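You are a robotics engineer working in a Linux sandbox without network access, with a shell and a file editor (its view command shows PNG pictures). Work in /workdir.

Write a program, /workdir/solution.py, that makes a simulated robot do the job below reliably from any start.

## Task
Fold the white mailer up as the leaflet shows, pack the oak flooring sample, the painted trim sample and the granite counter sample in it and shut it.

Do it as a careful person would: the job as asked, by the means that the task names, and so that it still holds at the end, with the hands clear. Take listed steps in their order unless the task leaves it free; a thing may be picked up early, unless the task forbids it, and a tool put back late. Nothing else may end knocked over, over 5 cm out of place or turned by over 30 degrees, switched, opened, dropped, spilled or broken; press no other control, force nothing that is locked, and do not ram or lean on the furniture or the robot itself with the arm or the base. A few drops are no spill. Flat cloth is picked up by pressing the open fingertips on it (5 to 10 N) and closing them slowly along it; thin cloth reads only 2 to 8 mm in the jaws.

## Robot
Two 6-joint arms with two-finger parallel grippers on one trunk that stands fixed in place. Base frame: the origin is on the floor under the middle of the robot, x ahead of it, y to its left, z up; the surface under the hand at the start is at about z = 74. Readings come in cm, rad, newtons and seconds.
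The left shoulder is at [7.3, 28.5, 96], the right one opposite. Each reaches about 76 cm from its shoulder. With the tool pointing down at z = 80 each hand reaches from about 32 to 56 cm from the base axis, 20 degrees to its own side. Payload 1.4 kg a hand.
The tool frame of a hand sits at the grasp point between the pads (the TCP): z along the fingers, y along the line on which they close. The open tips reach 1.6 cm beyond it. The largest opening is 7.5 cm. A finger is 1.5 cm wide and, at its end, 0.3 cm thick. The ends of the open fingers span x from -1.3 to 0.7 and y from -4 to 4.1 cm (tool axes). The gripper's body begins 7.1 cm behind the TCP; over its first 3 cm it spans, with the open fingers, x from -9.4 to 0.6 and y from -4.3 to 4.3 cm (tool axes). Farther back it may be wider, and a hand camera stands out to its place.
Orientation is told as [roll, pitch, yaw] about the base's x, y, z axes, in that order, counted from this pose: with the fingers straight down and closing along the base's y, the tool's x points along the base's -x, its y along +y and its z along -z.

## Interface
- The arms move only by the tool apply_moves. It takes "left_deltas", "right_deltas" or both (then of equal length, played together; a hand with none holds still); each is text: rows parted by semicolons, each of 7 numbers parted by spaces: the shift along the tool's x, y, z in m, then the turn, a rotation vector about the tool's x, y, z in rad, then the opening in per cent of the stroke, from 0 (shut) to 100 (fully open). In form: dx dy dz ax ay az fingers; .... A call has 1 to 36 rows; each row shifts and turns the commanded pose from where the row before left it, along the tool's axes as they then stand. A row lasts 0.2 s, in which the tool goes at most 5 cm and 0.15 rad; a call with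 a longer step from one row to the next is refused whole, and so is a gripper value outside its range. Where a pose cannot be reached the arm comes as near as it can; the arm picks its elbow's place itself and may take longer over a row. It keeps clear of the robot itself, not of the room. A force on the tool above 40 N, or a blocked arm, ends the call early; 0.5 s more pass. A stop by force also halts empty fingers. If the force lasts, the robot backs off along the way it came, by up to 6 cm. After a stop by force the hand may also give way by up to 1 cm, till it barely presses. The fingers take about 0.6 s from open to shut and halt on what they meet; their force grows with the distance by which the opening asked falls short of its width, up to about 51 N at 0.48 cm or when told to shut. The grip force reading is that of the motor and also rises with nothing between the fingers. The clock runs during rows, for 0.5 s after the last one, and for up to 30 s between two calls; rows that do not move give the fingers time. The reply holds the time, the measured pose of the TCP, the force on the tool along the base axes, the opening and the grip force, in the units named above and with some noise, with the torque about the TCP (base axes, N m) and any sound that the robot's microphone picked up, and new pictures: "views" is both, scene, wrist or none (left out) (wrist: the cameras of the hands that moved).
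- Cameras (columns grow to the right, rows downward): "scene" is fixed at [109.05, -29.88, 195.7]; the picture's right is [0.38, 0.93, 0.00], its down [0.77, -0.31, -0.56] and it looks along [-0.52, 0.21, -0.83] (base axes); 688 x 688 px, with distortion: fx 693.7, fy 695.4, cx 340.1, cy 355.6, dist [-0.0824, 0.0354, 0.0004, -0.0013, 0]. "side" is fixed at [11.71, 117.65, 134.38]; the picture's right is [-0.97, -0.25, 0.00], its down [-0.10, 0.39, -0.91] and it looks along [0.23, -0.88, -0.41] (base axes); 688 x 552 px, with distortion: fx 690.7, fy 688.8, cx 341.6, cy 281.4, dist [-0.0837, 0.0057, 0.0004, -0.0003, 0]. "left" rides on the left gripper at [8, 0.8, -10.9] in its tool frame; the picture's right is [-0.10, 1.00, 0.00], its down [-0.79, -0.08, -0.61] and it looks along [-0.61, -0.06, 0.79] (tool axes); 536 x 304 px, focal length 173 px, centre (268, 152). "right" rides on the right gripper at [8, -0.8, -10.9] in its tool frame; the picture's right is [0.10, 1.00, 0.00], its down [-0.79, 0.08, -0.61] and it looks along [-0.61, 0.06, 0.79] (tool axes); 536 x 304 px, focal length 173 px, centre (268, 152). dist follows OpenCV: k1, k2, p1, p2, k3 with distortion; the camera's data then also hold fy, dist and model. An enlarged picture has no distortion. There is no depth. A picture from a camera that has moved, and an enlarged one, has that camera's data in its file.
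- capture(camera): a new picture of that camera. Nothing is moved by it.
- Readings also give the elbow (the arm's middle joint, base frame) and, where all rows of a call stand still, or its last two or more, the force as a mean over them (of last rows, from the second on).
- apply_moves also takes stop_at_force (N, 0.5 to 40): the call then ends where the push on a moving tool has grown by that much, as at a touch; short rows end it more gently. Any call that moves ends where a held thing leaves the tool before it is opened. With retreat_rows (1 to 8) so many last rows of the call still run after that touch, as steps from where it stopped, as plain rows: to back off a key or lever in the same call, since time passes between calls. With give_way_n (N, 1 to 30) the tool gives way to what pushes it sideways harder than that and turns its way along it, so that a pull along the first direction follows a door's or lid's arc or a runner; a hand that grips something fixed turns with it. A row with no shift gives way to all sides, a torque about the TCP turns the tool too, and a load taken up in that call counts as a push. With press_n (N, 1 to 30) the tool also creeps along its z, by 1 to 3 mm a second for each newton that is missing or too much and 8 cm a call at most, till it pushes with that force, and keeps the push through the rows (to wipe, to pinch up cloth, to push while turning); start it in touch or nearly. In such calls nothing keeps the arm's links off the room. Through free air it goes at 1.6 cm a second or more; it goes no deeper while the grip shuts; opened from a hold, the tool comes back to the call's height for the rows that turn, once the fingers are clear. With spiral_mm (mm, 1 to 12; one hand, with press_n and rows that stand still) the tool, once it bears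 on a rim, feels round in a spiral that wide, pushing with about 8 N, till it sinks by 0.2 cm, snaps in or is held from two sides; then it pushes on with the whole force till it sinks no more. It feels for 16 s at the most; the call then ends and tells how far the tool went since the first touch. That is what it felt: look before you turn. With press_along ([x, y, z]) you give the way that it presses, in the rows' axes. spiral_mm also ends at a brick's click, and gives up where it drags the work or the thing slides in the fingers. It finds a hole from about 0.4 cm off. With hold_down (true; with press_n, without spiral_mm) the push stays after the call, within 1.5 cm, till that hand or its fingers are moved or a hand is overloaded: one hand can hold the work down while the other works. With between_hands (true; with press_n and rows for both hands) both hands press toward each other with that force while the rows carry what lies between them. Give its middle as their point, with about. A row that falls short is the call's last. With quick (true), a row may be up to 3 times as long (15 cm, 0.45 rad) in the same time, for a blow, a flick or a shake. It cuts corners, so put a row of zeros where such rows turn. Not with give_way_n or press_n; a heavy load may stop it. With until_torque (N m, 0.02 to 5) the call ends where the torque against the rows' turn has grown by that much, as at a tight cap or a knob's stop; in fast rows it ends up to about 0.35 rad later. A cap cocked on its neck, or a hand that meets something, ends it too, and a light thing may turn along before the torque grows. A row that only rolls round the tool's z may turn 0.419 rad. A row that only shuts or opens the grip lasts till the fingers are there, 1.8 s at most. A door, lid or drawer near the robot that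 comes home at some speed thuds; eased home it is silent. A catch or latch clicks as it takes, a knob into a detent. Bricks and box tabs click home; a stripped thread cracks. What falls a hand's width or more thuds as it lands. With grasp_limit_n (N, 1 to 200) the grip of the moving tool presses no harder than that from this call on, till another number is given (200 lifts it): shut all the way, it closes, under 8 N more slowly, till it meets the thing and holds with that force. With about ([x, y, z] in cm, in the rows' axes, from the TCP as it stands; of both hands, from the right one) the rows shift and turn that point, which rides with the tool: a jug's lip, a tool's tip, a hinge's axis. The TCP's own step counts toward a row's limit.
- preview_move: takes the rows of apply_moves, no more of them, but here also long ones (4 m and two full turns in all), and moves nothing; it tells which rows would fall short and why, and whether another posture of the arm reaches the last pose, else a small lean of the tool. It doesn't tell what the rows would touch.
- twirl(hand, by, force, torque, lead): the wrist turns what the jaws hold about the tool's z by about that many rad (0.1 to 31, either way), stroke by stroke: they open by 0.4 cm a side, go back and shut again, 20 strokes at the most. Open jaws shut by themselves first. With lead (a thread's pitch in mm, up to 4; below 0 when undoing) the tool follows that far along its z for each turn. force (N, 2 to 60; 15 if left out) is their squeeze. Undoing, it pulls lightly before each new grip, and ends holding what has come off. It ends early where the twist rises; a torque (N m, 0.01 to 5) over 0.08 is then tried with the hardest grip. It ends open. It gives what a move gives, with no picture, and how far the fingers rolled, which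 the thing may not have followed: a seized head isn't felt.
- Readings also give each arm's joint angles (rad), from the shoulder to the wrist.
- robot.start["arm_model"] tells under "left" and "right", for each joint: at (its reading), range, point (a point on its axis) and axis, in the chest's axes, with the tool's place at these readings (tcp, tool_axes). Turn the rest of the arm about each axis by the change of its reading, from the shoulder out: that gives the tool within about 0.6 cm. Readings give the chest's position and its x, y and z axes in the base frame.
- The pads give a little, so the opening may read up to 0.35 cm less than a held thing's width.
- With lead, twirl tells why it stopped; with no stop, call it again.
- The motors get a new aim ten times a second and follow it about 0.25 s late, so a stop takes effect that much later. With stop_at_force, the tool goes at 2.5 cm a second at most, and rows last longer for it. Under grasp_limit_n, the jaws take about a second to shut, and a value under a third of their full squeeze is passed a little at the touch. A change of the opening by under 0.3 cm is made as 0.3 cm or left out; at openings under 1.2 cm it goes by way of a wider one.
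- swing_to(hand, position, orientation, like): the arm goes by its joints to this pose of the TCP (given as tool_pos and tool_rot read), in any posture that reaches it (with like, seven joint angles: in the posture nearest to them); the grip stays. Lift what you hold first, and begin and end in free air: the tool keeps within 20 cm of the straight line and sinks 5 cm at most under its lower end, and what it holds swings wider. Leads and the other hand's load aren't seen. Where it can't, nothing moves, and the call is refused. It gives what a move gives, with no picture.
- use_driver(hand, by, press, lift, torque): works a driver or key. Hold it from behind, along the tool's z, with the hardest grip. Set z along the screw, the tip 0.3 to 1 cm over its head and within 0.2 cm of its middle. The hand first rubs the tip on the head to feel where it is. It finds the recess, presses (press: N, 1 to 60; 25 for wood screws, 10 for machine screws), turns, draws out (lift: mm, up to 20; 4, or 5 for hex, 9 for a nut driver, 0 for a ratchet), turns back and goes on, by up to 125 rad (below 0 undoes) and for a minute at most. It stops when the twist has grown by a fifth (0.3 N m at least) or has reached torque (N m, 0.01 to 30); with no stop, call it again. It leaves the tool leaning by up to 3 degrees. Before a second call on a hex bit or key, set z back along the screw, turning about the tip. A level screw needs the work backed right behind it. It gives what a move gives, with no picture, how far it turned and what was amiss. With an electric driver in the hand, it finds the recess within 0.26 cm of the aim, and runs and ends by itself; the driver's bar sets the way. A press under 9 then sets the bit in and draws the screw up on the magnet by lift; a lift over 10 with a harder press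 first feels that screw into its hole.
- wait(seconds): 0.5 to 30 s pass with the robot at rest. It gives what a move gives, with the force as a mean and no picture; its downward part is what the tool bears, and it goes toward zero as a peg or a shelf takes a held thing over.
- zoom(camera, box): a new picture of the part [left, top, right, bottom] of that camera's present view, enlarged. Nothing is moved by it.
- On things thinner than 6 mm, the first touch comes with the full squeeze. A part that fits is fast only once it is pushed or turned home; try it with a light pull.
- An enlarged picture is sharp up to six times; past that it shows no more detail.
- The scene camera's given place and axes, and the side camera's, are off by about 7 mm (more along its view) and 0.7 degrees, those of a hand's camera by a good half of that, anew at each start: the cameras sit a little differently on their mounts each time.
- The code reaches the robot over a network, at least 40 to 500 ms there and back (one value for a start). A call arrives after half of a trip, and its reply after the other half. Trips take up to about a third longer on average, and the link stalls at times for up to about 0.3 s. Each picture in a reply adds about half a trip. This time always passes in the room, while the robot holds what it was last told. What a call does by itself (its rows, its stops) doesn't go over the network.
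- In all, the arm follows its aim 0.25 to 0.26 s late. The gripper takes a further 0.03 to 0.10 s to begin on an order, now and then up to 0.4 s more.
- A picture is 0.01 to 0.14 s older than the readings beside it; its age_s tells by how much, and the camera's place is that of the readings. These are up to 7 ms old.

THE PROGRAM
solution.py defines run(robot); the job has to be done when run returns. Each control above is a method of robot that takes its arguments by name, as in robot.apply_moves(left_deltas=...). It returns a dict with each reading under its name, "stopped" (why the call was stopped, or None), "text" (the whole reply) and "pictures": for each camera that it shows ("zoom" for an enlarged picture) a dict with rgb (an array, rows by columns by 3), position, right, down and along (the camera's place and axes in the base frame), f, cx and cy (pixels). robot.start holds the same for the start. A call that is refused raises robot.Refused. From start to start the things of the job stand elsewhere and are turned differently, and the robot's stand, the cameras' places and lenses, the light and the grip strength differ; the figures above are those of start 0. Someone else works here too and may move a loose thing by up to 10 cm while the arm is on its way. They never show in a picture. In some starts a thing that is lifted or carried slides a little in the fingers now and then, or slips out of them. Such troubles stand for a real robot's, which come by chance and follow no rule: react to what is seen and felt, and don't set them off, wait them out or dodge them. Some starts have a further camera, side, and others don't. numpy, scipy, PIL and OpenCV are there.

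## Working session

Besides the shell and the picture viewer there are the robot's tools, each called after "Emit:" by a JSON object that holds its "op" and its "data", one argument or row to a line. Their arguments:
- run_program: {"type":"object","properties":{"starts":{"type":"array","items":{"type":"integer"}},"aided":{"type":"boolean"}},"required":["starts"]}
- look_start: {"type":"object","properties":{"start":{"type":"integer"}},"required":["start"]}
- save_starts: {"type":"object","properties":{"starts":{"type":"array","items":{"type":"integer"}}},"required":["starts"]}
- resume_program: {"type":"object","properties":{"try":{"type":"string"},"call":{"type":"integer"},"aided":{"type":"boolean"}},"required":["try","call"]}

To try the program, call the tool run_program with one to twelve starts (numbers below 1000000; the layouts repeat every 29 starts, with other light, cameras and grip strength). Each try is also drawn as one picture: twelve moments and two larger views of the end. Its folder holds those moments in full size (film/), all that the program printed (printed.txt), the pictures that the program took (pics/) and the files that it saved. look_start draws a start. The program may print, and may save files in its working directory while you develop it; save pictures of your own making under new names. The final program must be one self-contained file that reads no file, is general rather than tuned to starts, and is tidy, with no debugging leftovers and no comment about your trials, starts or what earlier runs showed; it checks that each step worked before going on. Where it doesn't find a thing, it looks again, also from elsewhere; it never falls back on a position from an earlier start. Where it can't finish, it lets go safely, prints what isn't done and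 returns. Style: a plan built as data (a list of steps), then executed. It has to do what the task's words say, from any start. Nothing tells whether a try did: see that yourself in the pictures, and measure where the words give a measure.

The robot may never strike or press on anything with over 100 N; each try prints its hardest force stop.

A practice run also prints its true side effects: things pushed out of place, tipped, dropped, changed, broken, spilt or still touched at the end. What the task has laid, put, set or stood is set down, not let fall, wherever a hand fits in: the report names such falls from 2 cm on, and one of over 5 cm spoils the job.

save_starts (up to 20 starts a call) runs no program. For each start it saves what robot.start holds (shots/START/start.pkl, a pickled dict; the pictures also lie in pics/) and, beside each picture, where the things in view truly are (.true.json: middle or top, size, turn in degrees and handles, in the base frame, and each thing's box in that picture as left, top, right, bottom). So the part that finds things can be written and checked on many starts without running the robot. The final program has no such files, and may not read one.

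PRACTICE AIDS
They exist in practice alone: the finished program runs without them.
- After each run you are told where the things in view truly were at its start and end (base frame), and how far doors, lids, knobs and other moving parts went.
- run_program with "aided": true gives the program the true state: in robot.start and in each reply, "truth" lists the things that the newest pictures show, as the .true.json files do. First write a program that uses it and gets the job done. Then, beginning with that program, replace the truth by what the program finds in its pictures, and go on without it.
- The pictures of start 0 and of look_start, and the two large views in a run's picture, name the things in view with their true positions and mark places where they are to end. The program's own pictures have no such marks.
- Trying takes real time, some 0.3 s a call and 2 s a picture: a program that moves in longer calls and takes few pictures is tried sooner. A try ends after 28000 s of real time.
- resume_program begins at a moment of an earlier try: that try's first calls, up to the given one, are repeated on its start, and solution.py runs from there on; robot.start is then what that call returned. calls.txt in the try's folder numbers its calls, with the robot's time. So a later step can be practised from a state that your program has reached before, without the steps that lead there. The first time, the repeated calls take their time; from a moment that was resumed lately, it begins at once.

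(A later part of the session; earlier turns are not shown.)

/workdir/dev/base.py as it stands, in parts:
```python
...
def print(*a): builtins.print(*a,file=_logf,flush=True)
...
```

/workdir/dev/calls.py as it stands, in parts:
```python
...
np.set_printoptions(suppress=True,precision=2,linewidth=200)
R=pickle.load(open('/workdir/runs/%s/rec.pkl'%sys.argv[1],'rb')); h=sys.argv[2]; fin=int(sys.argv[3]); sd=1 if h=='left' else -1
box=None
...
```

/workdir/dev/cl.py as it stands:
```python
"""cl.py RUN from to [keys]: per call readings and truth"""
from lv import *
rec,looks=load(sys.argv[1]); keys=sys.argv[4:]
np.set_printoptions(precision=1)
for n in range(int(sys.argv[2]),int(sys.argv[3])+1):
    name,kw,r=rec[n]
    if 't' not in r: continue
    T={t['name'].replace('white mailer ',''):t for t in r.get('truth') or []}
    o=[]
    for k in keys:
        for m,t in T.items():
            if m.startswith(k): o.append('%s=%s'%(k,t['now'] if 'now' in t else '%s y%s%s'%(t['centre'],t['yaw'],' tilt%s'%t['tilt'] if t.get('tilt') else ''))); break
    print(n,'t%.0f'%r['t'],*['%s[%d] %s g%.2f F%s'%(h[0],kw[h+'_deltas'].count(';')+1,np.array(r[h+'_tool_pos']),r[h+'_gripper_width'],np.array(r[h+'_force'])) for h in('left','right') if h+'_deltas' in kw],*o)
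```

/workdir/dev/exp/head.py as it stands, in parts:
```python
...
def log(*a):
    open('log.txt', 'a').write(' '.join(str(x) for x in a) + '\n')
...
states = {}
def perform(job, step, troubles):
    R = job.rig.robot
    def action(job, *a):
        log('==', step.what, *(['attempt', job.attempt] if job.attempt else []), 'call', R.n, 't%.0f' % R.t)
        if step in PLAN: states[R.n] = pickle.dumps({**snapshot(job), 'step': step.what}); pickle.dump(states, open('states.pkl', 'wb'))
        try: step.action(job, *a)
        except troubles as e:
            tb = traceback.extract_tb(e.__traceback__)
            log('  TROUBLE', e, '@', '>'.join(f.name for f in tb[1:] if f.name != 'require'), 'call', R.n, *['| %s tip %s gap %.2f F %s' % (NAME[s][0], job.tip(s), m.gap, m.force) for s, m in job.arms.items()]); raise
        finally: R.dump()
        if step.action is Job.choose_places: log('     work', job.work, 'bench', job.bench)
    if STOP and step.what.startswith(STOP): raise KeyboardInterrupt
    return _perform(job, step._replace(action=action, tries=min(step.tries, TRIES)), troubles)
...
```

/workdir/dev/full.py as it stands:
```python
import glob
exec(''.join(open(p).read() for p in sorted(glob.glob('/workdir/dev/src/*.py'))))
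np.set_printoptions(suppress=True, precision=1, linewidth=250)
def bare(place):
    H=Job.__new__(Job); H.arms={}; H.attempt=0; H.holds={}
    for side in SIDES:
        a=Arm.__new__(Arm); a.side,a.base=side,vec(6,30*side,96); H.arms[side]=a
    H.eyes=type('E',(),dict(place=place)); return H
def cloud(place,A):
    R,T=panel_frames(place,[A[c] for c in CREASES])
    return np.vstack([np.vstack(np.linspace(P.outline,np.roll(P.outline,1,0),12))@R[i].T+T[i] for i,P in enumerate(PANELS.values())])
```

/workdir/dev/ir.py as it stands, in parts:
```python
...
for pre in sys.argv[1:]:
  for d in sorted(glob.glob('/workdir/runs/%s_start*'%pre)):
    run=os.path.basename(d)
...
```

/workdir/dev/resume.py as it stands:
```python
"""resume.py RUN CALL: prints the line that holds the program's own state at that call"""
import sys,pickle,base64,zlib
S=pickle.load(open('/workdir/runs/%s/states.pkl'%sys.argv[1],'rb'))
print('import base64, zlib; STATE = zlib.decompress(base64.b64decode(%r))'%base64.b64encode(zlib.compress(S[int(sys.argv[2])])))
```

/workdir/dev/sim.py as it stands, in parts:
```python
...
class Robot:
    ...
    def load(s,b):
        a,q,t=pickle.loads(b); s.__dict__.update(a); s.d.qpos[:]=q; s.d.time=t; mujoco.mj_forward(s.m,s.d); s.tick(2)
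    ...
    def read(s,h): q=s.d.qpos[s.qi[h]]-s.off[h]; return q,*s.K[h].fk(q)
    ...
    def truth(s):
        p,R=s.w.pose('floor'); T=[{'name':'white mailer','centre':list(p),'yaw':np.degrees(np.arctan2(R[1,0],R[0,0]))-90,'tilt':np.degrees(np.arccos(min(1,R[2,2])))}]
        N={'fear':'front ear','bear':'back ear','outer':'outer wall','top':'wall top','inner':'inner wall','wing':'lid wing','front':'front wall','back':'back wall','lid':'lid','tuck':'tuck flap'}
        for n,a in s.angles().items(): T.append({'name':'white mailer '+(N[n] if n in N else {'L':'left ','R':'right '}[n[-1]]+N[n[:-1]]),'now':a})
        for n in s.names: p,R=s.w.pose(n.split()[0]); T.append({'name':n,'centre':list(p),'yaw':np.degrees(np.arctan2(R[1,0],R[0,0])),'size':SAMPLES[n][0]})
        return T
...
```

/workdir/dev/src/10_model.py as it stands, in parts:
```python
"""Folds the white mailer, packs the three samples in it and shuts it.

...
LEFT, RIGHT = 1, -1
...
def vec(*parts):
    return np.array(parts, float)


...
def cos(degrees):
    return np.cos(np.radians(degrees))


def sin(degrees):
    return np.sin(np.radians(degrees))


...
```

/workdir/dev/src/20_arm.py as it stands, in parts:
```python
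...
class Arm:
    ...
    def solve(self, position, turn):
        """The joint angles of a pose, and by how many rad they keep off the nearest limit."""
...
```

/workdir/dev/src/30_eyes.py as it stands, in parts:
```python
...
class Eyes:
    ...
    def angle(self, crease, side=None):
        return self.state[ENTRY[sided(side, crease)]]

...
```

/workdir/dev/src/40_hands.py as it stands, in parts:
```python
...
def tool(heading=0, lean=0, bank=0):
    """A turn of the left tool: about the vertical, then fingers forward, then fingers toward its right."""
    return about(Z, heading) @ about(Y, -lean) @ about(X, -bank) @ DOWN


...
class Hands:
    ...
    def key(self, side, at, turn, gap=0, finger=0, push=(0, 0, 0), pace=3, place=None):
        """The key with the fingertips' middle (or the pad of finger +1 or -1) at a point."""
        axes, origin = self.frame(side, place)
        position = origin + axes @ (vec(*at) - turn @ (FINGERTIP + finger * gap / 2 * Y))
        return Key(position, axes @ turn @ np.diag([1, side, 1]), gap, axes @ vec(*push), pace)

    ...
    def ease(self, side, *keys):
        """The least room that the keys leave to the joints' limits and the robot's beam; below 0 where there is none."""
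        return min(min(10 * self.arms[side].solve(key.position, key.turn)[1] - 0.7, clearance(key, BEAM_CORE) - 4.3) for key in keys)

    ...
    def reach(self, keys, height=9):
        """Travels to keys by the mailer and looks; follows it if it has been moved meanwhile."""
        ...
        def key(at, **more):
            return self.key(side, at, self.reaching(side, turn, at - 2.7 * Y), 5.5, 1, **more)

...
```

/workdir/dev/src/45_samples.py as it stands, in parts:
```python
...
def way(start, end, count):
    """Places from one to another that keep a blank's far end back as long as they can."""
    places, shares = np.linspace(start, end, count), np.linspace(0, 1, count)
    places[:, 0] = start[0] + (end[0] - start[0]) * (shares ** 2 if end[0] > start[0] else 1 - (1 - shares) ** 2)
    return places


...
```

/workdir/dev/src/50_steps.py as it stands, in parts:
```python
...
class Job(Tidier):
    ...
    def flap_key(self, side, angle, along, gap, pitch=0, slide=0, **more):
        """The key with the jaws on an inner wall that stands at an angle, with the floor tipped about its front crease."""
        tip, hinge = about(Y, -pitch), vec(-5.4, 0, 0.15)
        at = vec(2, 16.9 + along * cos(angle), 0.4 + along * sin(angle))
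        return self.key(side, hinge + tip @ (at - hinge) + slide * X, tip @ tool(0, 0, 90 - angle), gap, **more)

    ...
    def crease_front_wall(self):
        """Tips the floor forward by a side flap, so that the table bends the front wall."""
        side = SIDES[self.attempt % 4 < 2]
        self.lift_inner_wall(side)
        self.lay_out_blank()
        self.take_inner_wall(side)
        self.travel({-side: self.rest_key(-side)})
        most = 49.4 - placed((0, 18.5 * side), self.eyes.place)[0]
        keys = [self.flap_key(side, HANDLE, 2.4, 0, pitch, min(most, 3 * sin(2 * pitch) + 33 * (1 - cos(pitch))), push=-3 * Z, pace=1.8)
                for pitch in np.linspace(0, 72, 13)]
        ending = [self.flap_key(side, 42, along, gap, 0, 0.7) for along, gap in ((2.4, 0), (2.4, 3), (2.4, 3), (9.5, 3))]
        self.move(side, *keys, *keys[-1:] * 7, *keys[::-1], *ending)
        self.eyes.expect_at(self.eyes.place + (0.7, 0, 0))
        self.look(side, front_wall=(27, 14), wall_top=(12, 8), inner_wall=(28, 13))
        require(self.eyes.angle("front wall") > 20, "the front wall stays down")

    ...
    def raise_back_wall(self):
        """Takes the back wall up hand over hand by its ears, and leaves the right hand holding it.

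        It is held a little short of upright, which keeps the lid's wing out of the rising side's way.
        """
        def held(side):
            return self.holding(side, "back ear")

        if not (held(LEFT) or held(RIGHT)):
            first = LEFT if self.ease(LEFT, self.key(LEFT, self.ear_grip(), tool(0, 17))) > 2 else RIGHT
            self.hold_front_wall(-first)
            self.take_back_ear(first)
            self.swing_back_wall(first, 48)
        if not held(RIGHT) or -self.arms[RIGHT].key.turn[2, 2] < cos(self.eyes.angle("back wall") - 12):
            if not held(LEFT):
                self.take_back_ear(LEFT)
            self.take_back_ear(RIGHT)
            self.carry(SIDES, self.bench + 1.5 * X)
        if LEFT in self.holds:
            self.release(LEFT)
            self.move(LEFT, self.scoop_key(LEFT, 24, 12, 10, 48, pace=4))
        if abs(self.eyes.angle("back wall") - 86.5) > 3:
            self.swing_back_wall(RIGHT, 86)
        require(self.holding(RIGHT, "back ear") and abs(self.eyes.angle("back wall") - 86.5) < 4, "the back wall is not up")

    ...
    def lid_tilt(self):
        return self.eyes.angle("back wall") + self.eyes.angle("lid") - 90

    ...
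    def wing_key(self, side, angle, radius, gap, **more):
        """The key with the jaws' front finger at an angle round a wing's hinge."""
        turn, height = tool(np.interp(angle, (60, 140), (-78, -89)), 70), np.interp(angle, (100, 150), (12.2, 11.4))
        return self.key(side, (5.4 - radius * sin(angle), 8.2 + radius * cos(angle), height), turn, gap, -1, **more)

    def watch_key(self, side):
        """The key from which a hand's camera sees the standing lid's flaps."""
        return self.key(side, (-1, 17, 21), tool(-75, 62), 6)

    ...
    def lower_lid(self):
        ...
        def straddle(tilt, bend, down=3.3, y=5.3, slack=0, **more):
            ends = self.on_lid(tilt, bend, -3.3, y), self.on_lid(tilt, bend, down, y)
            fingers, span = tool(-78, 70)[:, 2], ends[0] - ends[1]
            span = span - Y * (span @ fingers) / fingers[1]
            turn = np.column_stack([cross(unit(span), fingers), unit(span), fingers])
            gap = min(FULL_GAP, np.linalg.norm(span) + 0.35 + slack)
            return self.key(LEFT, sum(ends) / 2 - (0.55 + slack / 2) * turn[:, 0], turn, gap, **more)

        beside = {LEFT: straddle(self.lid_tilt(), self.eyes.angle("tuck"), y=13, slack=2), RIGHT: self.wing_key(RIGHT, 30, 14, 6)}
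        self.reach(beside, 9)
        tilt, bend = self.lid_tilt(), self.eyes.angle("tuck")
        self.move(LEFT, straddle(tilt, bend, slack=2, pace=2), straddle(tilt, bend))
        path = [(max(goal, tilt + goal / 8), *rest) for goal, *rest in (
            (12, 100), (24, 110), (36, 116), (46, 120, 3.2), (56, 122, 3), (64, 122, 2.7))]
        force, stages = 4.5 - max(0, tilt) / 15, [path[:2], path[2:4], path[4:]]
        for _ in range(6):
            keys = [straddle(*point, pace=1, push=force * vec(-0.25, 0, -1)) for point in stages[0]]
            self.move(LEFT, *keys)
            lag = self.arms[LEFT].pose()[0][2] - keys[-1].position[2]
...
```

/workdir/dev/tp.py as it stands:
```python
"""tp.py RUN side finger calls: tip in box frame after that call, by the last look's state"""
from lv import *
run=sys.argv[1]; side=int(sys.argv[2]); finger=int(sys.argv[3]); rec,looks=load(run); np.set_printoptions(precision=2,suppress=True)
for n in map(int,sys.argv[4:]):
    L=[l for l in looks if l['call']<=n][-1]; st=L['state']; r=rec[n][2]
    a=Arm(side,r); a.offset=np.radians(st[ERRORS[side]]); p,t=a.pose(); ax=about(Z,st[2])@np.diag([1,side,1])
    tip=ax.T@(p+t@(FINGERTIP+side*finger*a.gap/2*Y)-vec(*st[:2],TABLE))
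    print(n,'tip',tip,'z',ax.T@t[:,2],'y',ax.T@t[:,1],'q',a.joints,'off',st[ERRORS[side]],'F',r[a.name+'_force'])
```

```bash
cd /workdir/dev; python3 cl.py 069_start205 286 292 oak | cut -c1-170; python3 tp.py 069_start205 1 0 287 288 289 290; python3 cl.py 069_start205 310 315 oak | cut -c1-170; echo; python3 cl.py 069_start193 224 233 "back wall"| cut -c1-190; echo;  python3 cl.py 069_start135 256 262 | cut -c1-190; grep -B4 -A6 "wing is not" ../runs/069_start{48,193}/log.txt -h | grep -v "in reach$" | cut -c1-170
```

```text
286 t535 l[3] [38.4 16.7 84.5] g5.29 F[ 5.2 -0.5 -2.1] oak=[38.8, 15.8, 83.6] y89.0 tilt17
287 t538 l[10] [38.9 -2.9 80. ] g5.29 F[ 0.5 -0.3  1.5] oak=[39.1, -4.0, 78.9] y88.0 tilt16
288 t540 l[3] [38.6 -3.1 76.7] g5.29 F[-2.9  2.1  1. ] oak=[38.6, -4.3, 75.5] y88.0 tilt9
289 t542 l[3] [38.6 -3.  76.7] g5.29 F[-0.8  0.9 12. ] oak=[38.6, -4.3, 75.5] y88.0 tilt8
290 t543 l[2] [38.7 -3.4 76.8] g5.29 F[ 0.  -0.1  1.1] oak=[38.8, -4.5, 75.5] y88.0 tilt8
291 t552 l[36] [36.7 18.  77.4] g5.29 F[ 0.8  0.5 -1.4] oak=[37.1, 17.3, 76.3] y138.0
292 t556 l[16] [36.6 22.6 76. ] g5.29 F[-3.2 -0.7 11.9] oak=[37.2, 22.4, 74.8] y-160.0 tilt1
287 tip [1.11 0.06 5.7 ] z [ 0.24 -0.42 -0.87] y [ 0.96 -0.    0.27] q [-0.81  0.63  1.77  0.28  0.13  0.82] off [-0.47 -1.05 -0.27 -0.63 -0.45 -0.77] F [0.5, -0.3, 1.5]
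288 tip [ 0.72 -0.15  2.32] z [ 0.13 -0.42 -0.9 ] y [0.99 0.   0.14] q [-0.78  0.75  1.68  0.34  0.22  0.8 ] off [-0.47 -1.05 -0.27 -0.63 -0.45 -0.77] F [-2.9, 2.1, 1.0]
289 tip [ 0.73 -0.1   2.24] z [ 0.13 -0.42 -0.9 ] y [0.99 0.   0.14] q [-0.78  0.75  1.68  0.33  0.22  0.8 ] off [-0.47 -1.05 -0.27 -0.63 -0.45 -0.77] F [-0.8, 0.9, 12.0]
290 tip [ 0.8  -0.48  2.37] z [ 0.13 -0.43 -0.89] y [0.99 0.   0.14] q [-0.78  0.75  1.68  0.32  0.23  0.8 ] off [-0.47 -1.05 -0.27 -0.63 -0.45 -0.77] F [0.0, -0.1, 1.1]
310 t586 l[3] [38.1 16.4 84.5] g5.35 F[ 1.5  0.3 -1.5] oak=[38.3, 15.6, 84.2] y92.0 tilt16
311 t589 l[10] [38.9 -3.2 80.1] g5.35 F[ 1.1 -1.7  0.9] oak=[38.9, -4.3, 79.5] y92.0 tilt15
312 t591 l[3] [38.5 -3.4 76.5] g5.35 F[-4.3  4.2  1.3] oak=[38.4, -4.6, 75.8] y92.0 tilt8
313 t592 l[3] [38.5 -3.5 76.1] g5.35 F[-3.   1.2  9.9] oak=[38.5, -4.7, 75.5] y91.0 tilt8
314 t594 l[2] [38.6 -3.5 76. ] g5.35 F[-1.   1.7 13.2] oak=[38.5, -4.7, 75.5] y91.0 tilt8
315 t596 l[6] [38.6 -3.5 76.2] g5.88 F[ 0.4 -0.8 -0.2] oak=[38.5, -4.7, 75.1] y91.0

226 t367 r[7] [ 45.8 -25.   80.1] g0.20 F[0.1 1.3 1. ] back wall=47.8
227 t369 l[4] [ 50.2 -11.   84.7] g0.23 F[-1.5  0.1  7.5] r[4] [ 46.  -25.2  80. ] g0.20 F[-7.   1.7  1.9] back wall=44.6
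231 t372 l[7] [48.6 -9.7 81.2] g0.20 F[-0.3 -0.4  0.1] back wall=44.5
233 t374 l[6] [46.6 -8.9 91. ] g2.70 F[ 6.1 -5.5 -0.4] back wall=44.2

257 t401 l[3] [ 42.  -10.3  80. ] g2.58 F[-0.8 -0.6  3.3]
259 t404 l[7] [ 42.  -10.1  80. ] g2.09 F[-3.2  3.2  7.6]
260 t406 l[12] [ 42.3 -10.5  79.8] g2.25 F[ 1.5 -0.9  1. ]
262 t409 l[7] [37.7 -9.8 85.9] g4.79 F[ 3.  -6.8 -0.6]
  L81 c425 t573 reach<fold_tuck q0.86 [ 42.7 -14.1  -1.6] d [-0.4  1.3  2.4]
  L82 c436 t590 fold_tuck q0.83 [ 42.7 -13.7  -5.9] d [-0.4  1.1  2.1] tuck=84(82)
== fold the wings call 436 t590
  L83 c440 t594 reach<pinch_wing q0.87 [ 42.7 -13.7  -6. ] d [-0.4  1.1  2. ] lwt=97(89)
  TROUBLE the wing is not in the jaws @ fold_wings>pinch_wing>note_hold call 446 | l tip [ 5.3  5.3 11.6] gap 0.00 F [ 1.4 -0.2 -0.5] | r tip [ 4.6  5.4 11.7] gap 0.57 F 
  L84 c451 t606 back_off q0.65 [ 41.5 -13.9  -1. ] d [-0.4  1.2  2. ] lw=2(40)
== fold the wings attempt 1 call 451 t606
  L85 c455 t608 reach<pinch_wing q0.70 [ 41.4 -14.1  -1.1] d [-0.5  1.   1.9]
  L86 c466 t625 fold_wings q0.91 [ 41.7 -13.9  -1. ] d [-0.4  1.1  2. ] lw=98(100) rw=107(104)
  L87 c470 t628 square_wings<fold_wings q0.80 [ 41.8 -13.7  -0.8] d [-0.3  1.3  2.2]
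--
  L73 c378 t594 reach<fold_tuck q0.85 [ 41.5 -14.2 -11. ] d [-0.3  1.2  2. ]
  L74 c390 t614 fold_tuck q0.81 [ 42.1 -13.6 -14.1] d [-0.5  1.2  1.9] tuck=84(74)
== fold the wings call 390 t614
  L75 c394 t618 reach<pinch_wing q0.85 [ 42.2 -13.6 -13.9] d [-0.4  1.2  2.1] tuck=78(74)
  TROUBLE the wing is not in the jaws @ fold_wings>pinch_wing>note_hold call 400 | l tip [ 5.3  5.3 11.4] gap 0.00 F [-0.6  1.   0.2] | r tip [ 5.   5.  11.4] gap 0.64 F 
  L76 c405 t632 back_off q0.67 [ 41.2 -13.9  -8.7] d [-0.4  1.1  2.3] bw=91(90) lw=-0(27) rw=170(172)
== fold the wings attempt 1 call 405 t632
  L77 c409 t635 reach<pinch_wing q0.77 [ 41.2 -13.9  -9.3] d [-0.4  1.1  1.7] lw=-7(27)
  L78 c420 t653 fold_wings q0.91 [ 41.6 -13.9  -8.6] d [-0.4  1.3  2.4] lw=99(100) rw=96(104)
  L79 c424 t657 square_wings<fold_wings q0.82 [ 41.6 -13.8  -8.4] d [-0.4  1.4  2.6] rw=106(104)
```

```bash
cd /workdir/dev; cat > x.py <<'E'
from full import *
for p in [(39.5,-14,0),(40.5,-14.5,3),(39,-15,-2),(36.5,-9,0),(38,0,0)]:
    H=bare(vec(*p)); print(p)
    print('  ending',[round(float(H.ease(-1,H.flap_key(-1,a,al,3,0,0.7))),1) for a,al in ((56,2.4),(42,2.4),(42,9.5),(42,8.5),(50,9.5),(56,9.5))], 'swing',[round(float(H.ease(-1,H.flap_key(-1,56,2.4,0,pi,min(49.4-p[0],3*sin(2*pi)+33*(1-cos(pi)))))),1) for pi in (0,18,36,54,72)])
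    q=H.arms[-1].solve(*H.flap_key(-1,42,9.5,3,0,0.7)[:2])[0]; print('  ',np.round(q,2).tolist())
for p in [(41,-14,0),(42,-14,-6),(41,-14,4),(38,-5,0),(38,0,0)]:
    H=bare(vec(*p)); print(p,[round(float(H.ease(-1,k)),1) for k in (H.wing_key(-1,30,14,6),H.wing_key(-1,30,9,6),H.watch_key(-1),H.key(-1,(-1.6,20.3,12.2),tool(-66,66),6,-1),H.key(-1,(-1.6,20.3,12.2),tool(-60,70),6,-1),H.wing_key(-1,-15,10,1))])
E
python3 x.py
```

```text
(39.5, -14, 0)
  ending [5.1, 3.1, -0.1, 0.4, 1.5, 2.4] swing [5.3, 8.1, 7.1, 5.9, 3.8]
   [-0.49, 1.1, 1.04, 1.47, -0.72, -0.67]
(40.5, -14.5, 3)
  ending [4.0, 1.6, -2.0, -1.4, 0.1, 1.2] swing [4.2, 7.5, 6.9, 5.5, 4.0]
   [-0.46, 1.28, 0.7, 1.66, -0.7, -0.7]
(39, -15, -2)
  ending [5.4, 3.4, 0.3, 0.8, 1.8, 2.7] swing [5.6, 8.1, 7.1, 5.9, 3.6]
   [-0.53, 1.06, 1.13, 1.43, -0.71, -0.68]
(36.5, -9, 0)
  ending [7.1, 5.6, 2.5, 3.0, 3.7, 4.3] swing [7.3, 8.2, 7.6, 5.9, 2.1]
   [-0.41, 0.89, 1.46, 1.21, -0.75, -0.58]
(38, 0, 0)
  ending [8.7, 6.3, 5.4, 5.8, 5.9, 6.1] swing [8.7, 8.9, 8.0, 5.2, 0.3]
   [-0.19, 0.79, 1.63, 0.93, -0.82, -0.28]
(41, -14, 0) [-3.8, -1.4, 0.4, 0.7, 2.0, -1.1]
(42, -14, -6) [-2.5, 0.6, 2.3, 2.6, 2.4, 0.7]
(41, -14, 4) [-4.4, -2.3, -0.7, -0.2, 0.9, -2.0]
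(38, -5, 0) [0.1, 2.4, 3.9, 3.2, 2.7, 2.4]
(38, 0, 0) [2.4, 2.7, 4.4, 3.7, 3.6, 2.6]
```

```bash
cd /workdir/dev; python3 - <<'E'
p='src/50_steps.py'; s=open(p).read()
s=s.replace("""        ending = [self.flap_key(side, 42, along, gap, 0, 0.7) for along, gap in ((2.4, 0), (2.4, 3), (2.4, 3), (9.5, 3))]
""","""        ending = [self.flap_key(side, *point, 0, 0.7) for point in ((42, 2.4, 0), (42, 2.4, 3), (42, 2.4, 3), (50, 9.5, 3))]
""")
s=s.replace("""        beside = {LEFT: straddle(self.lid_tilt(), self.eyes.angle("tuck"), y=13, slack=2), RIGHT: self.wing_key(RIGHT, 30, 14, 6)}
        self.reach(beside, 9)
""","""        watching = max(self.wing_key(RIGHT, 30, 14, 6), self.watch_key(RIGHT), key=lambda key: min(0, self.ease(RIGHT, key)))
        self.reach({LEFT: straddle(self.lid_tilt(), self.eyes.angle("tuck"), y=13, slack=2), RIGHT: watching}, 9)
""")
s=s.replace('''        """Takes the back wall up hand over hand by its ears, and leaves the right hand holding it.

        It is held a little short of upright, which keeps the lid's wing out of the rising side's way.
        """''','''        """Takes the back wall up hand over hand by its ears, and leaves the right hand holding it.

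        The left hand begins if it reaches its ear. The wall is held a little short of upright, which keeps the lid's wing
        out of the rising side's way.
        """''')
open(p,'w').write(s)
E
cat > ver.py <<'E'
"""ver.py RUN: true end state of aided runs, from the last truths"""
import sys,glob,pickle,numpy as np
for d in sorted(glob.glob('/workdir/runs/%s_start*'%sys.argv[1]),key=lambda d:int(d.split('start')[1])):
    rec,_=pickle.load(open(d+'/rec.pkl','rb')); T={}
    for n,(_,_,r) in enumerate(rec):
        for t in r.get('truth') or []: T[t['name'].replace('white mailer ','')]=(n-len(rec),t)
    b=np.array(T['white mailer'][1]['centre']); L=open(d+'/log.txt').read()
    print(d[14:],'L%d'%(int(d.split('start')[1])%29),*['%s %.1f/%.1f'%(k[:3],np.linalg.norm((t['centre']-b)[:2]),t['centre'][2]) for k,(n,t) in T.items() if k.endswith(' sample')],
      *['%s=%.0f(%d)'%(k[:5],T[k][1]['now'],T[k][0]) for k in('lid','tuck flap') if k in T],'troubles',L.count('TROUBLE'),'stops',L.count('passed its limit')//2,open(d+'/printed.txt').read()[:50].strip())
E
python3 ver.py 069; cat src/10_model.py src/25_view.py
```

```text
069_start48 L19 oak 1.8/75.1 pai 0.8/76.7 gra 1.6/78.3 lid=92(-5) tuck =88(-5) troubles 2 stops 0 The mailer is folded, packed and shut.
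069_start77 L19 oak 1.1/75.1 pai 0.2/76.7 gra 2.9/78.3 lid=92(-5) tuck =88(-5) troubles 2 stops 0 The mailer is folded, packed and shut.
069_start135 L19 oak 1.6/75.1 pai 0.7/76.7 gra 1.1/78.3 lid=91(-5) tuck =88(-5) troubles 1 stops 1 The mailer is folded, packed and shut.
069_start164 L19 oak 1.4/75.1 pai 0.2/76.7 gra 0.6/78.3 lid=92(-5) tuck =88(-5) troubles 3 stops 0 The mailer is folded, packed and shut.
069_start193 L19 oak 1.0/75.1 pai 0.6/76.7 gra 0.6/78.3 lid=92(-5) tuck =88(-5) troubles 2 stops 1 The mailer is folded, packed and shut.
069_start194 L20 oak 1.4/75.1 pai 0.9/76.7 gra 1.0/78.3 lid=92(-5) tuck =88(-5) troubles 0 stops 0 The mailer is folded, packed and shut.
069_start195 L21 oak 0.6/75.1 pai 0.9/76.7 gra 1.2/78.3 lid=92(-5) tuck =88(-5) troubles 1 stops 0 The mailer is folded, packed and shut.
069_start196 L22 oak 0.7/75.1 pai 0.1/76.7 gra 0.3/78.3 lid=92(-5) tuck =88(-5) troubles 0 stops 0 The mailer is folded, packed and shut.
069_start197 L23 oak 1.1/75.1 pai 0.9/76.7 gra 1.1/78.3 lid=92(-5) tuck =88(-5) troubles 1 stops 0 The mailer is folded, packed and shut.
069_start203 L0 oak 1.2/75.1 pai 0.7/76.7 gra 0.6/78.3 lid=92(-5) tuck =88(-5) troubles 0 stops 0 The mailer is folded, packed and shut.
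069_start205 L2 oak 1.1/75.1 pai 1.2/76.7 gra 1.0/78.3 lid=92(-5) tuck =88(-5) troubles 2 stops 1 The mailer is folded, packed and shut.
069_start207 L4 oak 0.9/75.1 pai 0.3/76.7 gra 0.2/78.3 lid=92(-5) tuck =88(-5) troubles 0 stops 0 The mailer is folded, packed and shut.
"""Folds the white mailer, packs the three samples in it and shuts it.

Lengths are in cm, forces in N. The mailer's frame has its origin on the table under the middle
of its floor, X toward the lid and Y to the left. Moves are written for the left side and
mirrored for the right one.
"""
import re
from collections import namedtuple
from copy import copy

import cv2
import numpy as np
from scipy.spatial.transform import Rotation

X, Y, Z = np.eye(3)
LEFT, RIGHT = 1, -1
SIDES = (LEFT, RIGHT)
NAME = {LEFT: "left", RIGHT: "right"}
TABLE = 74.0
CARD = 0.3


class Trouble(Exception):
    """A step did not come out as it should."""


def require(condition, otherwise):
    if not condition:
        raise Trouble(otherwise)


def sided(side, name):
    """A panel's full name: the side's own where there is one on each side."""
    return name if name in PANELS else NAME[side] + " " + name


def vec(*parts):
    return np.array(parts, float)


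def unit(v):
    return v / np.linalg.norm(v)


def capped(v, most):
    return v * min(1, most / (np.linalg.norm(v) + 1e-9))


def cos(degrees):
    return np.cos(np.radians(degrees))


def sin(degrees):
    return np.sin(np.radians(degrees))


def cross(a, b):
    return np.array([a[1] * b[2] - a[2] * b[1], a[2] * b[0] - a[0] * b[2], a[0] * b[1] - a[1] * b[0]])


def rotation(vector):
    return cv2.Rodrigues(np.asarray(vector, float))[0]


def rotvec(matrix):
    return Rotation.from_matrix(matrix).as_rotvec()


def about(axis, degrees):
    return rotation(np.radians(degrees) * axis)


def wrapped(degrees, period=360):
    return (degrees + period / 2) % period - period / 2


def placed(points, place):
    """Where points of a thing lie on the table when it is at a place (x, y, heading)."""
    return np.asarray(points)[..., :2] @ about(Z, place[2])[:2, :2].T + place[:2]


def seen_from(place, points):
    return (points[..., :2] - place[:2]) @ about(Z, place[2])[:2, :2]


# ---------------------------------------------------------------- the blank

Panel = namedtuple("Panel", "parent hinge axis outline")


def cut_blank():
    """The flat blank's panels, parents first; a positive angle about `axis` folds a panel up."""
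    def both_halves(half):
        return half + [(x, -y) for x, y in half[::-1]]

    panels = {
        "floor": (None, (0, 0), Z, both_halves([(-5.4, 9.33), (5.4, 9.33)])),
        "front wall": ("floor", (-5.4, 0), Y,
                       both_halves([(-11.3, 0.4), (-11.7, 0.9), (-12.46, 1.15), (-12.46, 9), (-5.4, 9)])),
        "back wall": ("floor", (5.4, 0), -Y, both_halves([(5.4, 9), (12.46, 9)])),
        "lid": ("back wall", (12.46, 0), -Y, both_halves([(12.46, 8.2), (22.85, 8.2)])),
        "tuck": ("lid", (22.85, 0), -Y,
                 both_halves([(22.85, 7.65), (27.5, 7.65), (28.45, 7.4), (29.15, 6.7), (29.4, 5.75)])),
    }
    ear = [(5.75, 9), (12.2, 9), (12.15, 11.5), (10.7, 13.85), (6.1, 13.85), (5.75, 13.5)]
    wing = [(12.85, 8.2), (22.3, 8.2), (20.2, 14.25), (17.3, 14.2), (15.5, 13), (14, 11.5), (13, 9.5)]
    inner = [(5.15, 17.11), (4.85, 23.8), (3.7, 23.8), (3.6, 24.15), (2, 24.15), (1.9, 23.8)]
    for side in SIDES:
        own = NAME[side] + " "
        for name, parent, outline in (
                ("front ear", "front wall", [(-x, y) for x, y in ear]),
                ("back ear", "back wall", ear),
                ("outer wall", "floor", [(-5.55, 9.33), (5.55, 9.33), (5.55, 16.43), (-5.55, 16.43)]),
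                ("wall top", own + "outer wall", [(-5.2, 16.43), (5.2, 16.43), (5.2, 17.11), (-5.2, 17.11)]),
                ("inner wall", own + "wall top", inner + [(-x, y) for x, y in inner[::-1]]),
                ("wing", "lid", wing)):
            panels[own + name] = (parent, (0, side * outline[0][1]), side * X, [(x, side * y) for x, y in outline])
    return {name: Panel(parent, vec(*hinge, CARD / 2), axis, np.array([(x, y, CARD / 2) for x, y in outline]))
            for name, (parent, hinge, axis, outline) in panels.items()}


PANELS = cut_blank()
PARTS = list(PANELS)
CREASES = PARTS[1:]
SLOTS = [np.array([(along * x, side * y, CARD / 2) for x, y in ((1.72, 8.33), (4, 8.33), (4, 8.78), (1.72, 8.78))])
         for along in SIDES for side in SIDES]


def panel_frames(place, angles):
    """The turns and shifts that take each panel from the flat blank to the base, given the creases' angles."""
    frames = {"floor": (about(Z, place[2]), vec(*place[:2], TABLE))}
    for name, angle in zip(CREASES, angles):
        panel = PANELS[name]
        turn, (parent_turn, parent_shift) = about(panel.axis, angle), frames[panel.parent]
        frames[name] = (parent_turn @ turn, parent_turn @ (panel.hinge - turn @ panel.hinge) + parent_shift)
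    return [np.array(column) for column in zip(*frames.values())]


# ---------------------------------------------------------------- fitting the blank to pictures

# A state holds the mailer's place, its creases' angles, the errors of each arm's joint readings (degrees)
# and those of the fixed camera's axes (degrees) and place.
PLACE, ANGLES = slice(0, 3), slice(3, 19)
ERRORS = {LEFT: slice(19, 25), RIGHT: slice(25, 31), "scene": slice(31, 37)}
ENTRY = {name: ANGLES.start + number for number, name in enumerate(CREASES)}
STATE_SIZE = 37


def blank_labels():
    """A map of the flat blank, 20 cells to the cm, that holds each panel's number (255 beside it)."""
    labels = np.full((1200, 1200), 255, np.uint8)
    for number, panel in enumerate(PANELS.values()):
        cv2.fillPoly(labels, [np.int32(np.round(panel.outline[:, :2] * 20 + 600))], number)
    return labels


def label_at(points):
    cells = np.clip(np.round(points[..., :2] * 20 + 600), 0, 1199).astype(int)
    return LABELS[cells[..., 1], cells[..., 0]]


def lineage(name):
    return [] if name is None else [name] + lineage(PANELS[name].parent)


def rim_marks():
    """Points along the panels' rims: place, outward direction, panel and whether they lie on its crease."""
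    marks = []
    rims = [(number, panel.outline, 1) for number, panel in enumerate(PANELS.values())] + [(0, slot, -1) for slot in SLOTS]
    for number, outline, sense in rims:
        sense *= np.sign(cv2.contourArea(np.float32(outline[:, :2]), True))
        for start, end in zip(outline, np.roll(outline, -1, 0)):
            out, count = sense * cross(unit(end - start), Z), max(1, round(np.linalg.norm(end - start) / 0.7))
            for point in start + np.outer((np.arange(count) + 0.5) / count, end - start):
                beside = label_at(point + 0.12 * out)
                if beside in (255, number) or PARTS[beside] == PANELS[PARTS[number]].parent:
                    marks.append((point, out, number, beside < number))
    return [np.array(column) for column in zip(*marks)]


LABELS = blank_labels()
MARK_POINT, MARK_OUT, MARK_PANEL, MARK_CREASE = rim_marks()
MOVED_BY = np.array([[True] * 3 + [crease in lineage(name) for crease in CREASES] for name in PARTS])
HINGES, HINGE_AXES = (np.array([getattr(panel, part) for panel in PANELS.values()]) for part in ("hinge", "axis"))


def apply(turns, vectors):
    return np.einsum("nij,nj->ni", turns, vectors)


def screws(points, axes):
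    """The spin and the shift of the origin for one degree about each axis through its point."""
    return np.radians(np.hstack([axes, np.cross(points, axes)]))


def corners(*spans):
    return np.array(np.meshgrid(*spans)).reshape(3, -1).T


def arm_solids(arm, joints):
    """Clouds of points whose hulls cover an arm: those that its own camera sees, and the others."""
    position, turn, points, axes = arm.chain(joints)
    finger = np.vstack([corners((-0.6, 0.55), (0, 0.3), 1.6), corners((-9.4, 0.6), (0, 2.1), -4.5)]) + arm.gap / 2 * Y
    hand = [finger, finger * (1, -1, 1), corners((-9.4, 0.6), (-4.3, 4.3), (-7.8, -4.5)), corners((-9.4, -1.5), (-3, 3), (-20, -7.8))]
    load = [corners((-5.5, 5.5), (-2.8, 2.8), (-2.5, 5))] * arm.loaded
    mast = [corners((-2, 9), (-0.9, 0.9), (-12.7, -11.7)), corners((7.3, 10.2), (-2, 2), (-13.2, -10.3))]
    joints = [*points[:5], points[4] - 4.5 * axes[4]]
    links = [np.vstack([end + corners(*[(-3.2, 3.2)] * 3) for end in ends]) for ends in zip(joints, joints[1:])]
    return [position + part @ turn.T for part in hand + load], [position + part @ turn.T for part in mast] + links


BEAM_CORNER, BEAM_LEVELS = vec(17.2, 42.7), (79.5, 86.5)
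CELL = 0.5
GRID = np.dstack([*np.meshgrid(np.arange(0, 100, CELL), np.arange(-75, 75, CELL), indexing="ij"), np.full((200, 300), TABLE)])
Sight = namedtuple("Sight", "marks pixels depths normals steps slopes")
Sight.__doc__ = "The marks in view: their pixels and depths, the edges' normals, the pixels in a step and the steps per unit of the state."


class View:
    """An undistorted picture and its camera, whose place is corrected by one part of the state."""

    def __init__(self, picture, position, axes, part, errors):
        self.rgb, self.f, self.centre = picture["rgb"], picture["f"], vec(picture["cx"], picture["cy"])
        self.position, self.axes, self.part, self.errors = position, axes, part, errors
        red, green, blue = cv2.split(np.log(cv2.GaussianBlur(np.float32(self.rgb), (0, 0), 0.7) + 12))
        self.features = np.dstack([blue - red, blue])
        self.colours = np.dstack([blue - red, green - 0.6 * red - 0.4 * blue, green])
        self.open_depth = np.pad(np.full(np.subtract(self.rgb.shape[:2], 2), 400, np.float32), 1)

    def camera(self, state):
        spin, shift = np.split(state[self.part] @ self.errors, 2)
        return self.position + cross(spin, self.position) + shift, rotation(spin) @ self.axes

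    def project(self, points, state):
        """The points' pixels and depths."""
        position, axes = self.camera(state)
        local = (points - position) @ axes
        return local[..., :2] / np.maximum(local[..., 2:], 0.5) * self.f + self.centre, local[..., 2]

    def hide(self, solids, state, margin):
        """Leaves out what lies behind the solids."""
        for solid in solids:
            pixels, depths = self.project(solid, state)
            if depths.max() > 1:
                hull, covered = cv2.convexHull(np.int32(pixels)), np.zeros(self.open_depth.shape, np.uint8)
                cv2.fillConvexPoly(covered, hull, 1)
                cv2.polylines(covered, [hull], True, 1, int(min(40, 5 + 2 * margin * self.f / np.abs(depths).mean())))
                np.minimum(self.open_depth, depths.min() - 1.5, out=self.open_depth, where=covered > 0)

    def sample(self, image, pixels, blend=cv2.INTER_LINEAR):
        """The image's values at a table of pixels; zero beside it."""
        if not pixels.size:
            return np.zeros(pixels.shape[:2] + image.shape[2:])
        return cv2.remap(image, np.float32(pixels), None, blend)

    def shows(self, pixels, depths):
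        return (depths > 2) & (depths < self.sample(self.open_depth, pixels, cv2.INTER_NEAREST))

    def table(self, state, height):
        """The table's cells at a height: their blueness, greenness and brightness beside the wood's, and their weights."""
        pixels, depths = self.project(GRID + height * Z, state)
        colours, shown = self.sample(self.colours, pixels), self.shows(pixels, depths)
        for level in BEAM_LEVELS:
            crossings = GRID + (self.position - GRID) * (level - TABLE) / (max(level, self.position[2]) - TABLE)
            shown &= (np.abs(crossings[..., :2]) > BEAM_CORNER).any(2)
        near = colours[shown & (np.abs(seen_from(state[PLACE], GRID) - (11, 0)) < (23, 55)).all(2)]
        if len(near) < 500:
            return colours, np.zeros(shown.shape)
        near = near[near[:, 2] > np.median(near[:, 2]) - 0.5]
        warmest = np.sort(near[:, 0])[min(len(near) // 4, 500)]
        wood = np.median(near[near[:, 0] < warmest + 0.17], 0)
        distances = np.linalg.norm(GRID - self.position, axis=2)
        return colours - wood, shown * np.minimum(8, self.f / distances * (self.position[2] - TABLE) / distances)

    def sight(self, state, chosen):
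        """Works out where the chosen marks should show, on the card's face toward the camera."""
        turns, shifts = panel_frames(state[PLACE], state[ANGLES])
        position, axes = self.camera(state)
        bends = np.r_[0, state[ANGLES]][MARK_PANEL] * MARK_CREASE
        marks = np.flatnonzero(chosen & (~MARK_CREASE | (np.abs(bends) > 25)))
        panels, eyes = MARK_PANEL[marks], np.einsum("nji,nj->ni", turns, position - shifts)
        face = np.sign(eyes[panels, 2:] - CARD / 2) * CARD / 2
        flat = MARK_POINT[marks] + face * (Z - MARK_OUT[marks] * np.clip(bends[marks, None] / 90, -1, 1))
        points, outs = apply(turns[panels], flat) + shifts[panels], apply(turns[panels], MARK_OUT[marks])
        pixels, depths = self.project(points, state)

        local = np.einsum("nji,nmj->nmi", turns, points - shifts[:, None])
        drop = eyes[:, None, 2] - local[..., 2]
        share = (eyes[:, None, 2] - CARD / 2) / np.where(drop == 0, 1e-9, drop)
        pierced = label_at(eyes[:, None] + share[..., None] * (local - eyes[:, None])) == np.arange(len(PARTS))[:, None]
        covered = (pierced & (share > 0) & ((1 - share) * depths > 0.4)).any(0)

        across = np.cross(points - position, np.cross(turns[panels, :, 2], outs))
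        across *= np.sign(np.sum(across * outs, 1, keepdims=True))
        length = np.linalg.norm(across @ axes[:, :2], axis=1, keepdims=True) + 1e-9
        steps = np.maximum(1, 0.09 * self.f / np.maximum(depths, 1))
        pull = across / length * (self.f / np.maximum(depths, 1) / steps)[:, None]
        wrench = np.hstack([np.cross(points, pull), pull])
        motions = screws(apply(turns, HINGES) + shifts, apply(turns, HINGE_AXES))
        slopes = np.zeros((len(marks), STATE_SIZE))
        slopes[:, :ANGLES.stop] = np.hstack([pull[:, :2], wrench @ motions.T]) * MOVED_BY[panels]
        slopes[:, self.part] = -wrench @ self.errors.T
        shown = ~covered & (length[:, 0] > 0.25 * depths) & self.shows(pixels[None], depths)[0]
        return Sight(*(part[shown] for part in (marks, pixels, depths, across @ axes[:, :2] / length, steps, slopes)))

    def edges(self, sight, span):
        """How much each step along the marks' normals, out to the span, looks like the card's rim (0 to 1)."""
        normals = (sight.normals * sight.steps[:, None])[:, None]
        line = sight.pixels[:, None] + np.arange(-span - 1, span + 2)[:, None] * normals
        one, two = (self.sample(self.features, line + way * normals[..., ::-1] * (1, -1)) for way in (1.5, -1.5))
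        drop, skew = (one + two)[:, :-2] / 2 - (one + two)[:, 2:] / 2, np.abs(one - two)[:, 1:-1]
        rise = np.where(MARK_CREASE[sight.marks, None, None], (0.7, 1), (0, 0.5))
        strength = np.maximum(0, np.maximum(drop, -rise * drop) - 0.8 * skew) @ (1.5, 1)
        clear = self.shows(line, sight.depths[:, None])
        return np.tanh(strength / 0.4) * (clear[:, :-2] & clear[:, 2:])


def peaks(edges):
    """The steps of each row's strongest edges, and their strengths."""
    before, here, after = edges[:, :-2], edges[:, 1:-1], edges[:, 2:]
    strengths = here * ((here > before) & (here >= after))
    steps = np.arange(here.shape[1]) - here.shape[1] // 2 + (after - before) / np.maximum(1e-3, 4 * here - 2 * (before + after))
    best = np.argsort(-strengths, axis=1)[:, :5]
    return np.take_along_axis(steps, best, 1), np.take_along_axis(strengths, best, 1)


CLUTTER, TRUST = 0.12, 0.3
DICE = np.random.default_rng(0).normal(size=(40, STATE_SIZE)) * np.linspace(0, 1.6, 40)[:, None]


def refine(views, state, mean, covariance, chosen, tries=1):
    """Moves the state to where the marks best meet the pictures' edges; gives it with its new covariance.

    With several tries, starts scattered like the covariance are each drawn to edges ever nearer, and the best one wins.
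    """
    sights = [view.sight(state, chosen) for view in views]
    found = [peaks(view.edges(sight, 36 if tries > 1 else 10)) for view, sight in zip(views, sights)]
    slopes, steps, strengths = (np.vstack(part) for part in ([sight.slopes for sight in sights], *zip(*found)))
    prior, spread = np.linalg.inv(covariance), np.sum(slopes @ covariance * slopes, 1)
    shifts = DICE[:tries] @ np.linalg.cholesky(covariance).T
    for haze in (0.2, 0.1, 0.04, 0.015, 0.005, 0, 0) if tries > 1 else (0.01, 0, 0):
        blur = 1.2 + np.minimum(haze * spread, 60)
        misses = steps - (shifts @ slopes.T)[..., None]
        fits = strengths * np.exp(-misses ** 2 / (2 * blur[:, None]))
        weights = TRUST * fits / ((CLUTTER + fits.sum(2)) * blur)[..., None]
        information = prior + (slopes.T * weights.sum(2)[:, None]) @ slopes
        wanted = np.sum(weights * steps, 2) @ slopes + prior @ (mean - state)
        shifts = np.linalg.solve(information, wanted[..., None])[..., 0]
    strays = state + shifts - mean
    best = np.argmax(TRUST * np.log(CLUTTER + fits.sum(2)).sum(1) - np.sum(strays @ prior * strays, 1) / 2)
    return state + shifts[best], np.linalg.inv(information[best])


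def support(views, state, chosen):
    """The chosen marks in view, and how well each is met by an edge (0 to 1)."""
    sights = [view.sight(state, chosen) for view in views]
    return (np.concatenate([sight.marks for sight in sights]),
            np.concatenate([(view.edges(sight, 2) * (0.5, 0.9, 1, 0.9, 0.5)).max(1) for view, sight in zip(views, sights)]))


def merit(met):
    return TRUST * np.log((CLUTTER + met) / 0.3).sum()


def scan(views, state, crease, spread, chosen):
    """The state with one crease at the angle that the pictures bear out best; a wall's top shares the inner wall's bend."""
    way = np.mean([np.eye(STATE_SIZE)[ENTRY[name]] for name in (crease, crease.replace("inner wall", "wall top"))], 0)
    return state + way * max(np.arange(-3.2 * spread, 3.2 * spread, 3.5),
                             key=lambda change: merit(support(views, state + change * way, chosen)[1]) - (change / spread) ** 2 / 2)
```

```bash
cd /workdir/dev; cat build.sh; diff -r src ../bak/src_069; wc -l src/*; ls /workdir; ls /workdir/runs | tail -5
```

```text
#!/bin/bash
# usage: build.sh final | build.sh ['python lines appended to the dev build']
cd /workdir/dev
if [ "$1" = final ]; then cat src/*.py > ../solution.py; else (cat src/*.py exp/head.py; [ -n "$RES" ] && python3 resume.py ${RES/:/ }; echo "$1") > ../solution.py; fi
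python3 -m py_compile ../solution.py && wc -l ../solution.py
diff -r src/50_steps.py ../bak/src_069/50_steps.py
100c100
<         ending = [self.flap_key(side, *point, 0, 0.7) for point in ((42, 2.4, 0), (42, 2.4, 3), (42, 2.4, 3), (50, 9.5, 3))]
---
>         ending = [self.flap_key(side, 42, along, gap, 0, 0.7) for along, gap in ((2.4, 0), (2.4, 3), (2.4, 3), (9.5, 3))]
183,184c183
<         The left hand begins if it reaches its ear. The wall is held a little short of upright, which keeps the lid's wing
<         out of the rising side's way.
---
>         It is held a little short of upright, which keeps the lid's wing out of the rising side's way.
485,486c484,485
<         watching = max(self.wing_key(RIGHT, 30, 14, 6), self.watch_key(RIGHT), key=lambda key: min(0, self.ease(RIGHT, key)))
<         self.reach({LEFT: straddle(self.lid_tilt(), self.eyes.angle("tuck"), y=13, slack=2), RIGHT: watching}, 9)
---
>         beside = {LEFT: straddle(self.lid_tilt(), self.eyes.angle("tuck"), y=13, slack=2), RIGHT: self.wing_key(RIGHT, 30, 14, 6)}
>         self.reach(beside, 9)
   138 src/10_model.py
   204 src/20_arm.py
   233 src/25_view.py
   293 src/30_eyes.py
   220 src/40_hands.py
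   288 src/45_samples.py
   536 src/50_steps.py
    47 src/60_plan.py
  1959 total
__pycache__
bak
dev
geo0.py
pics
rect0.py
runs
shots
solution.py
start0
069_start203
069_start205
069_start207
069_start48
069_start77
```

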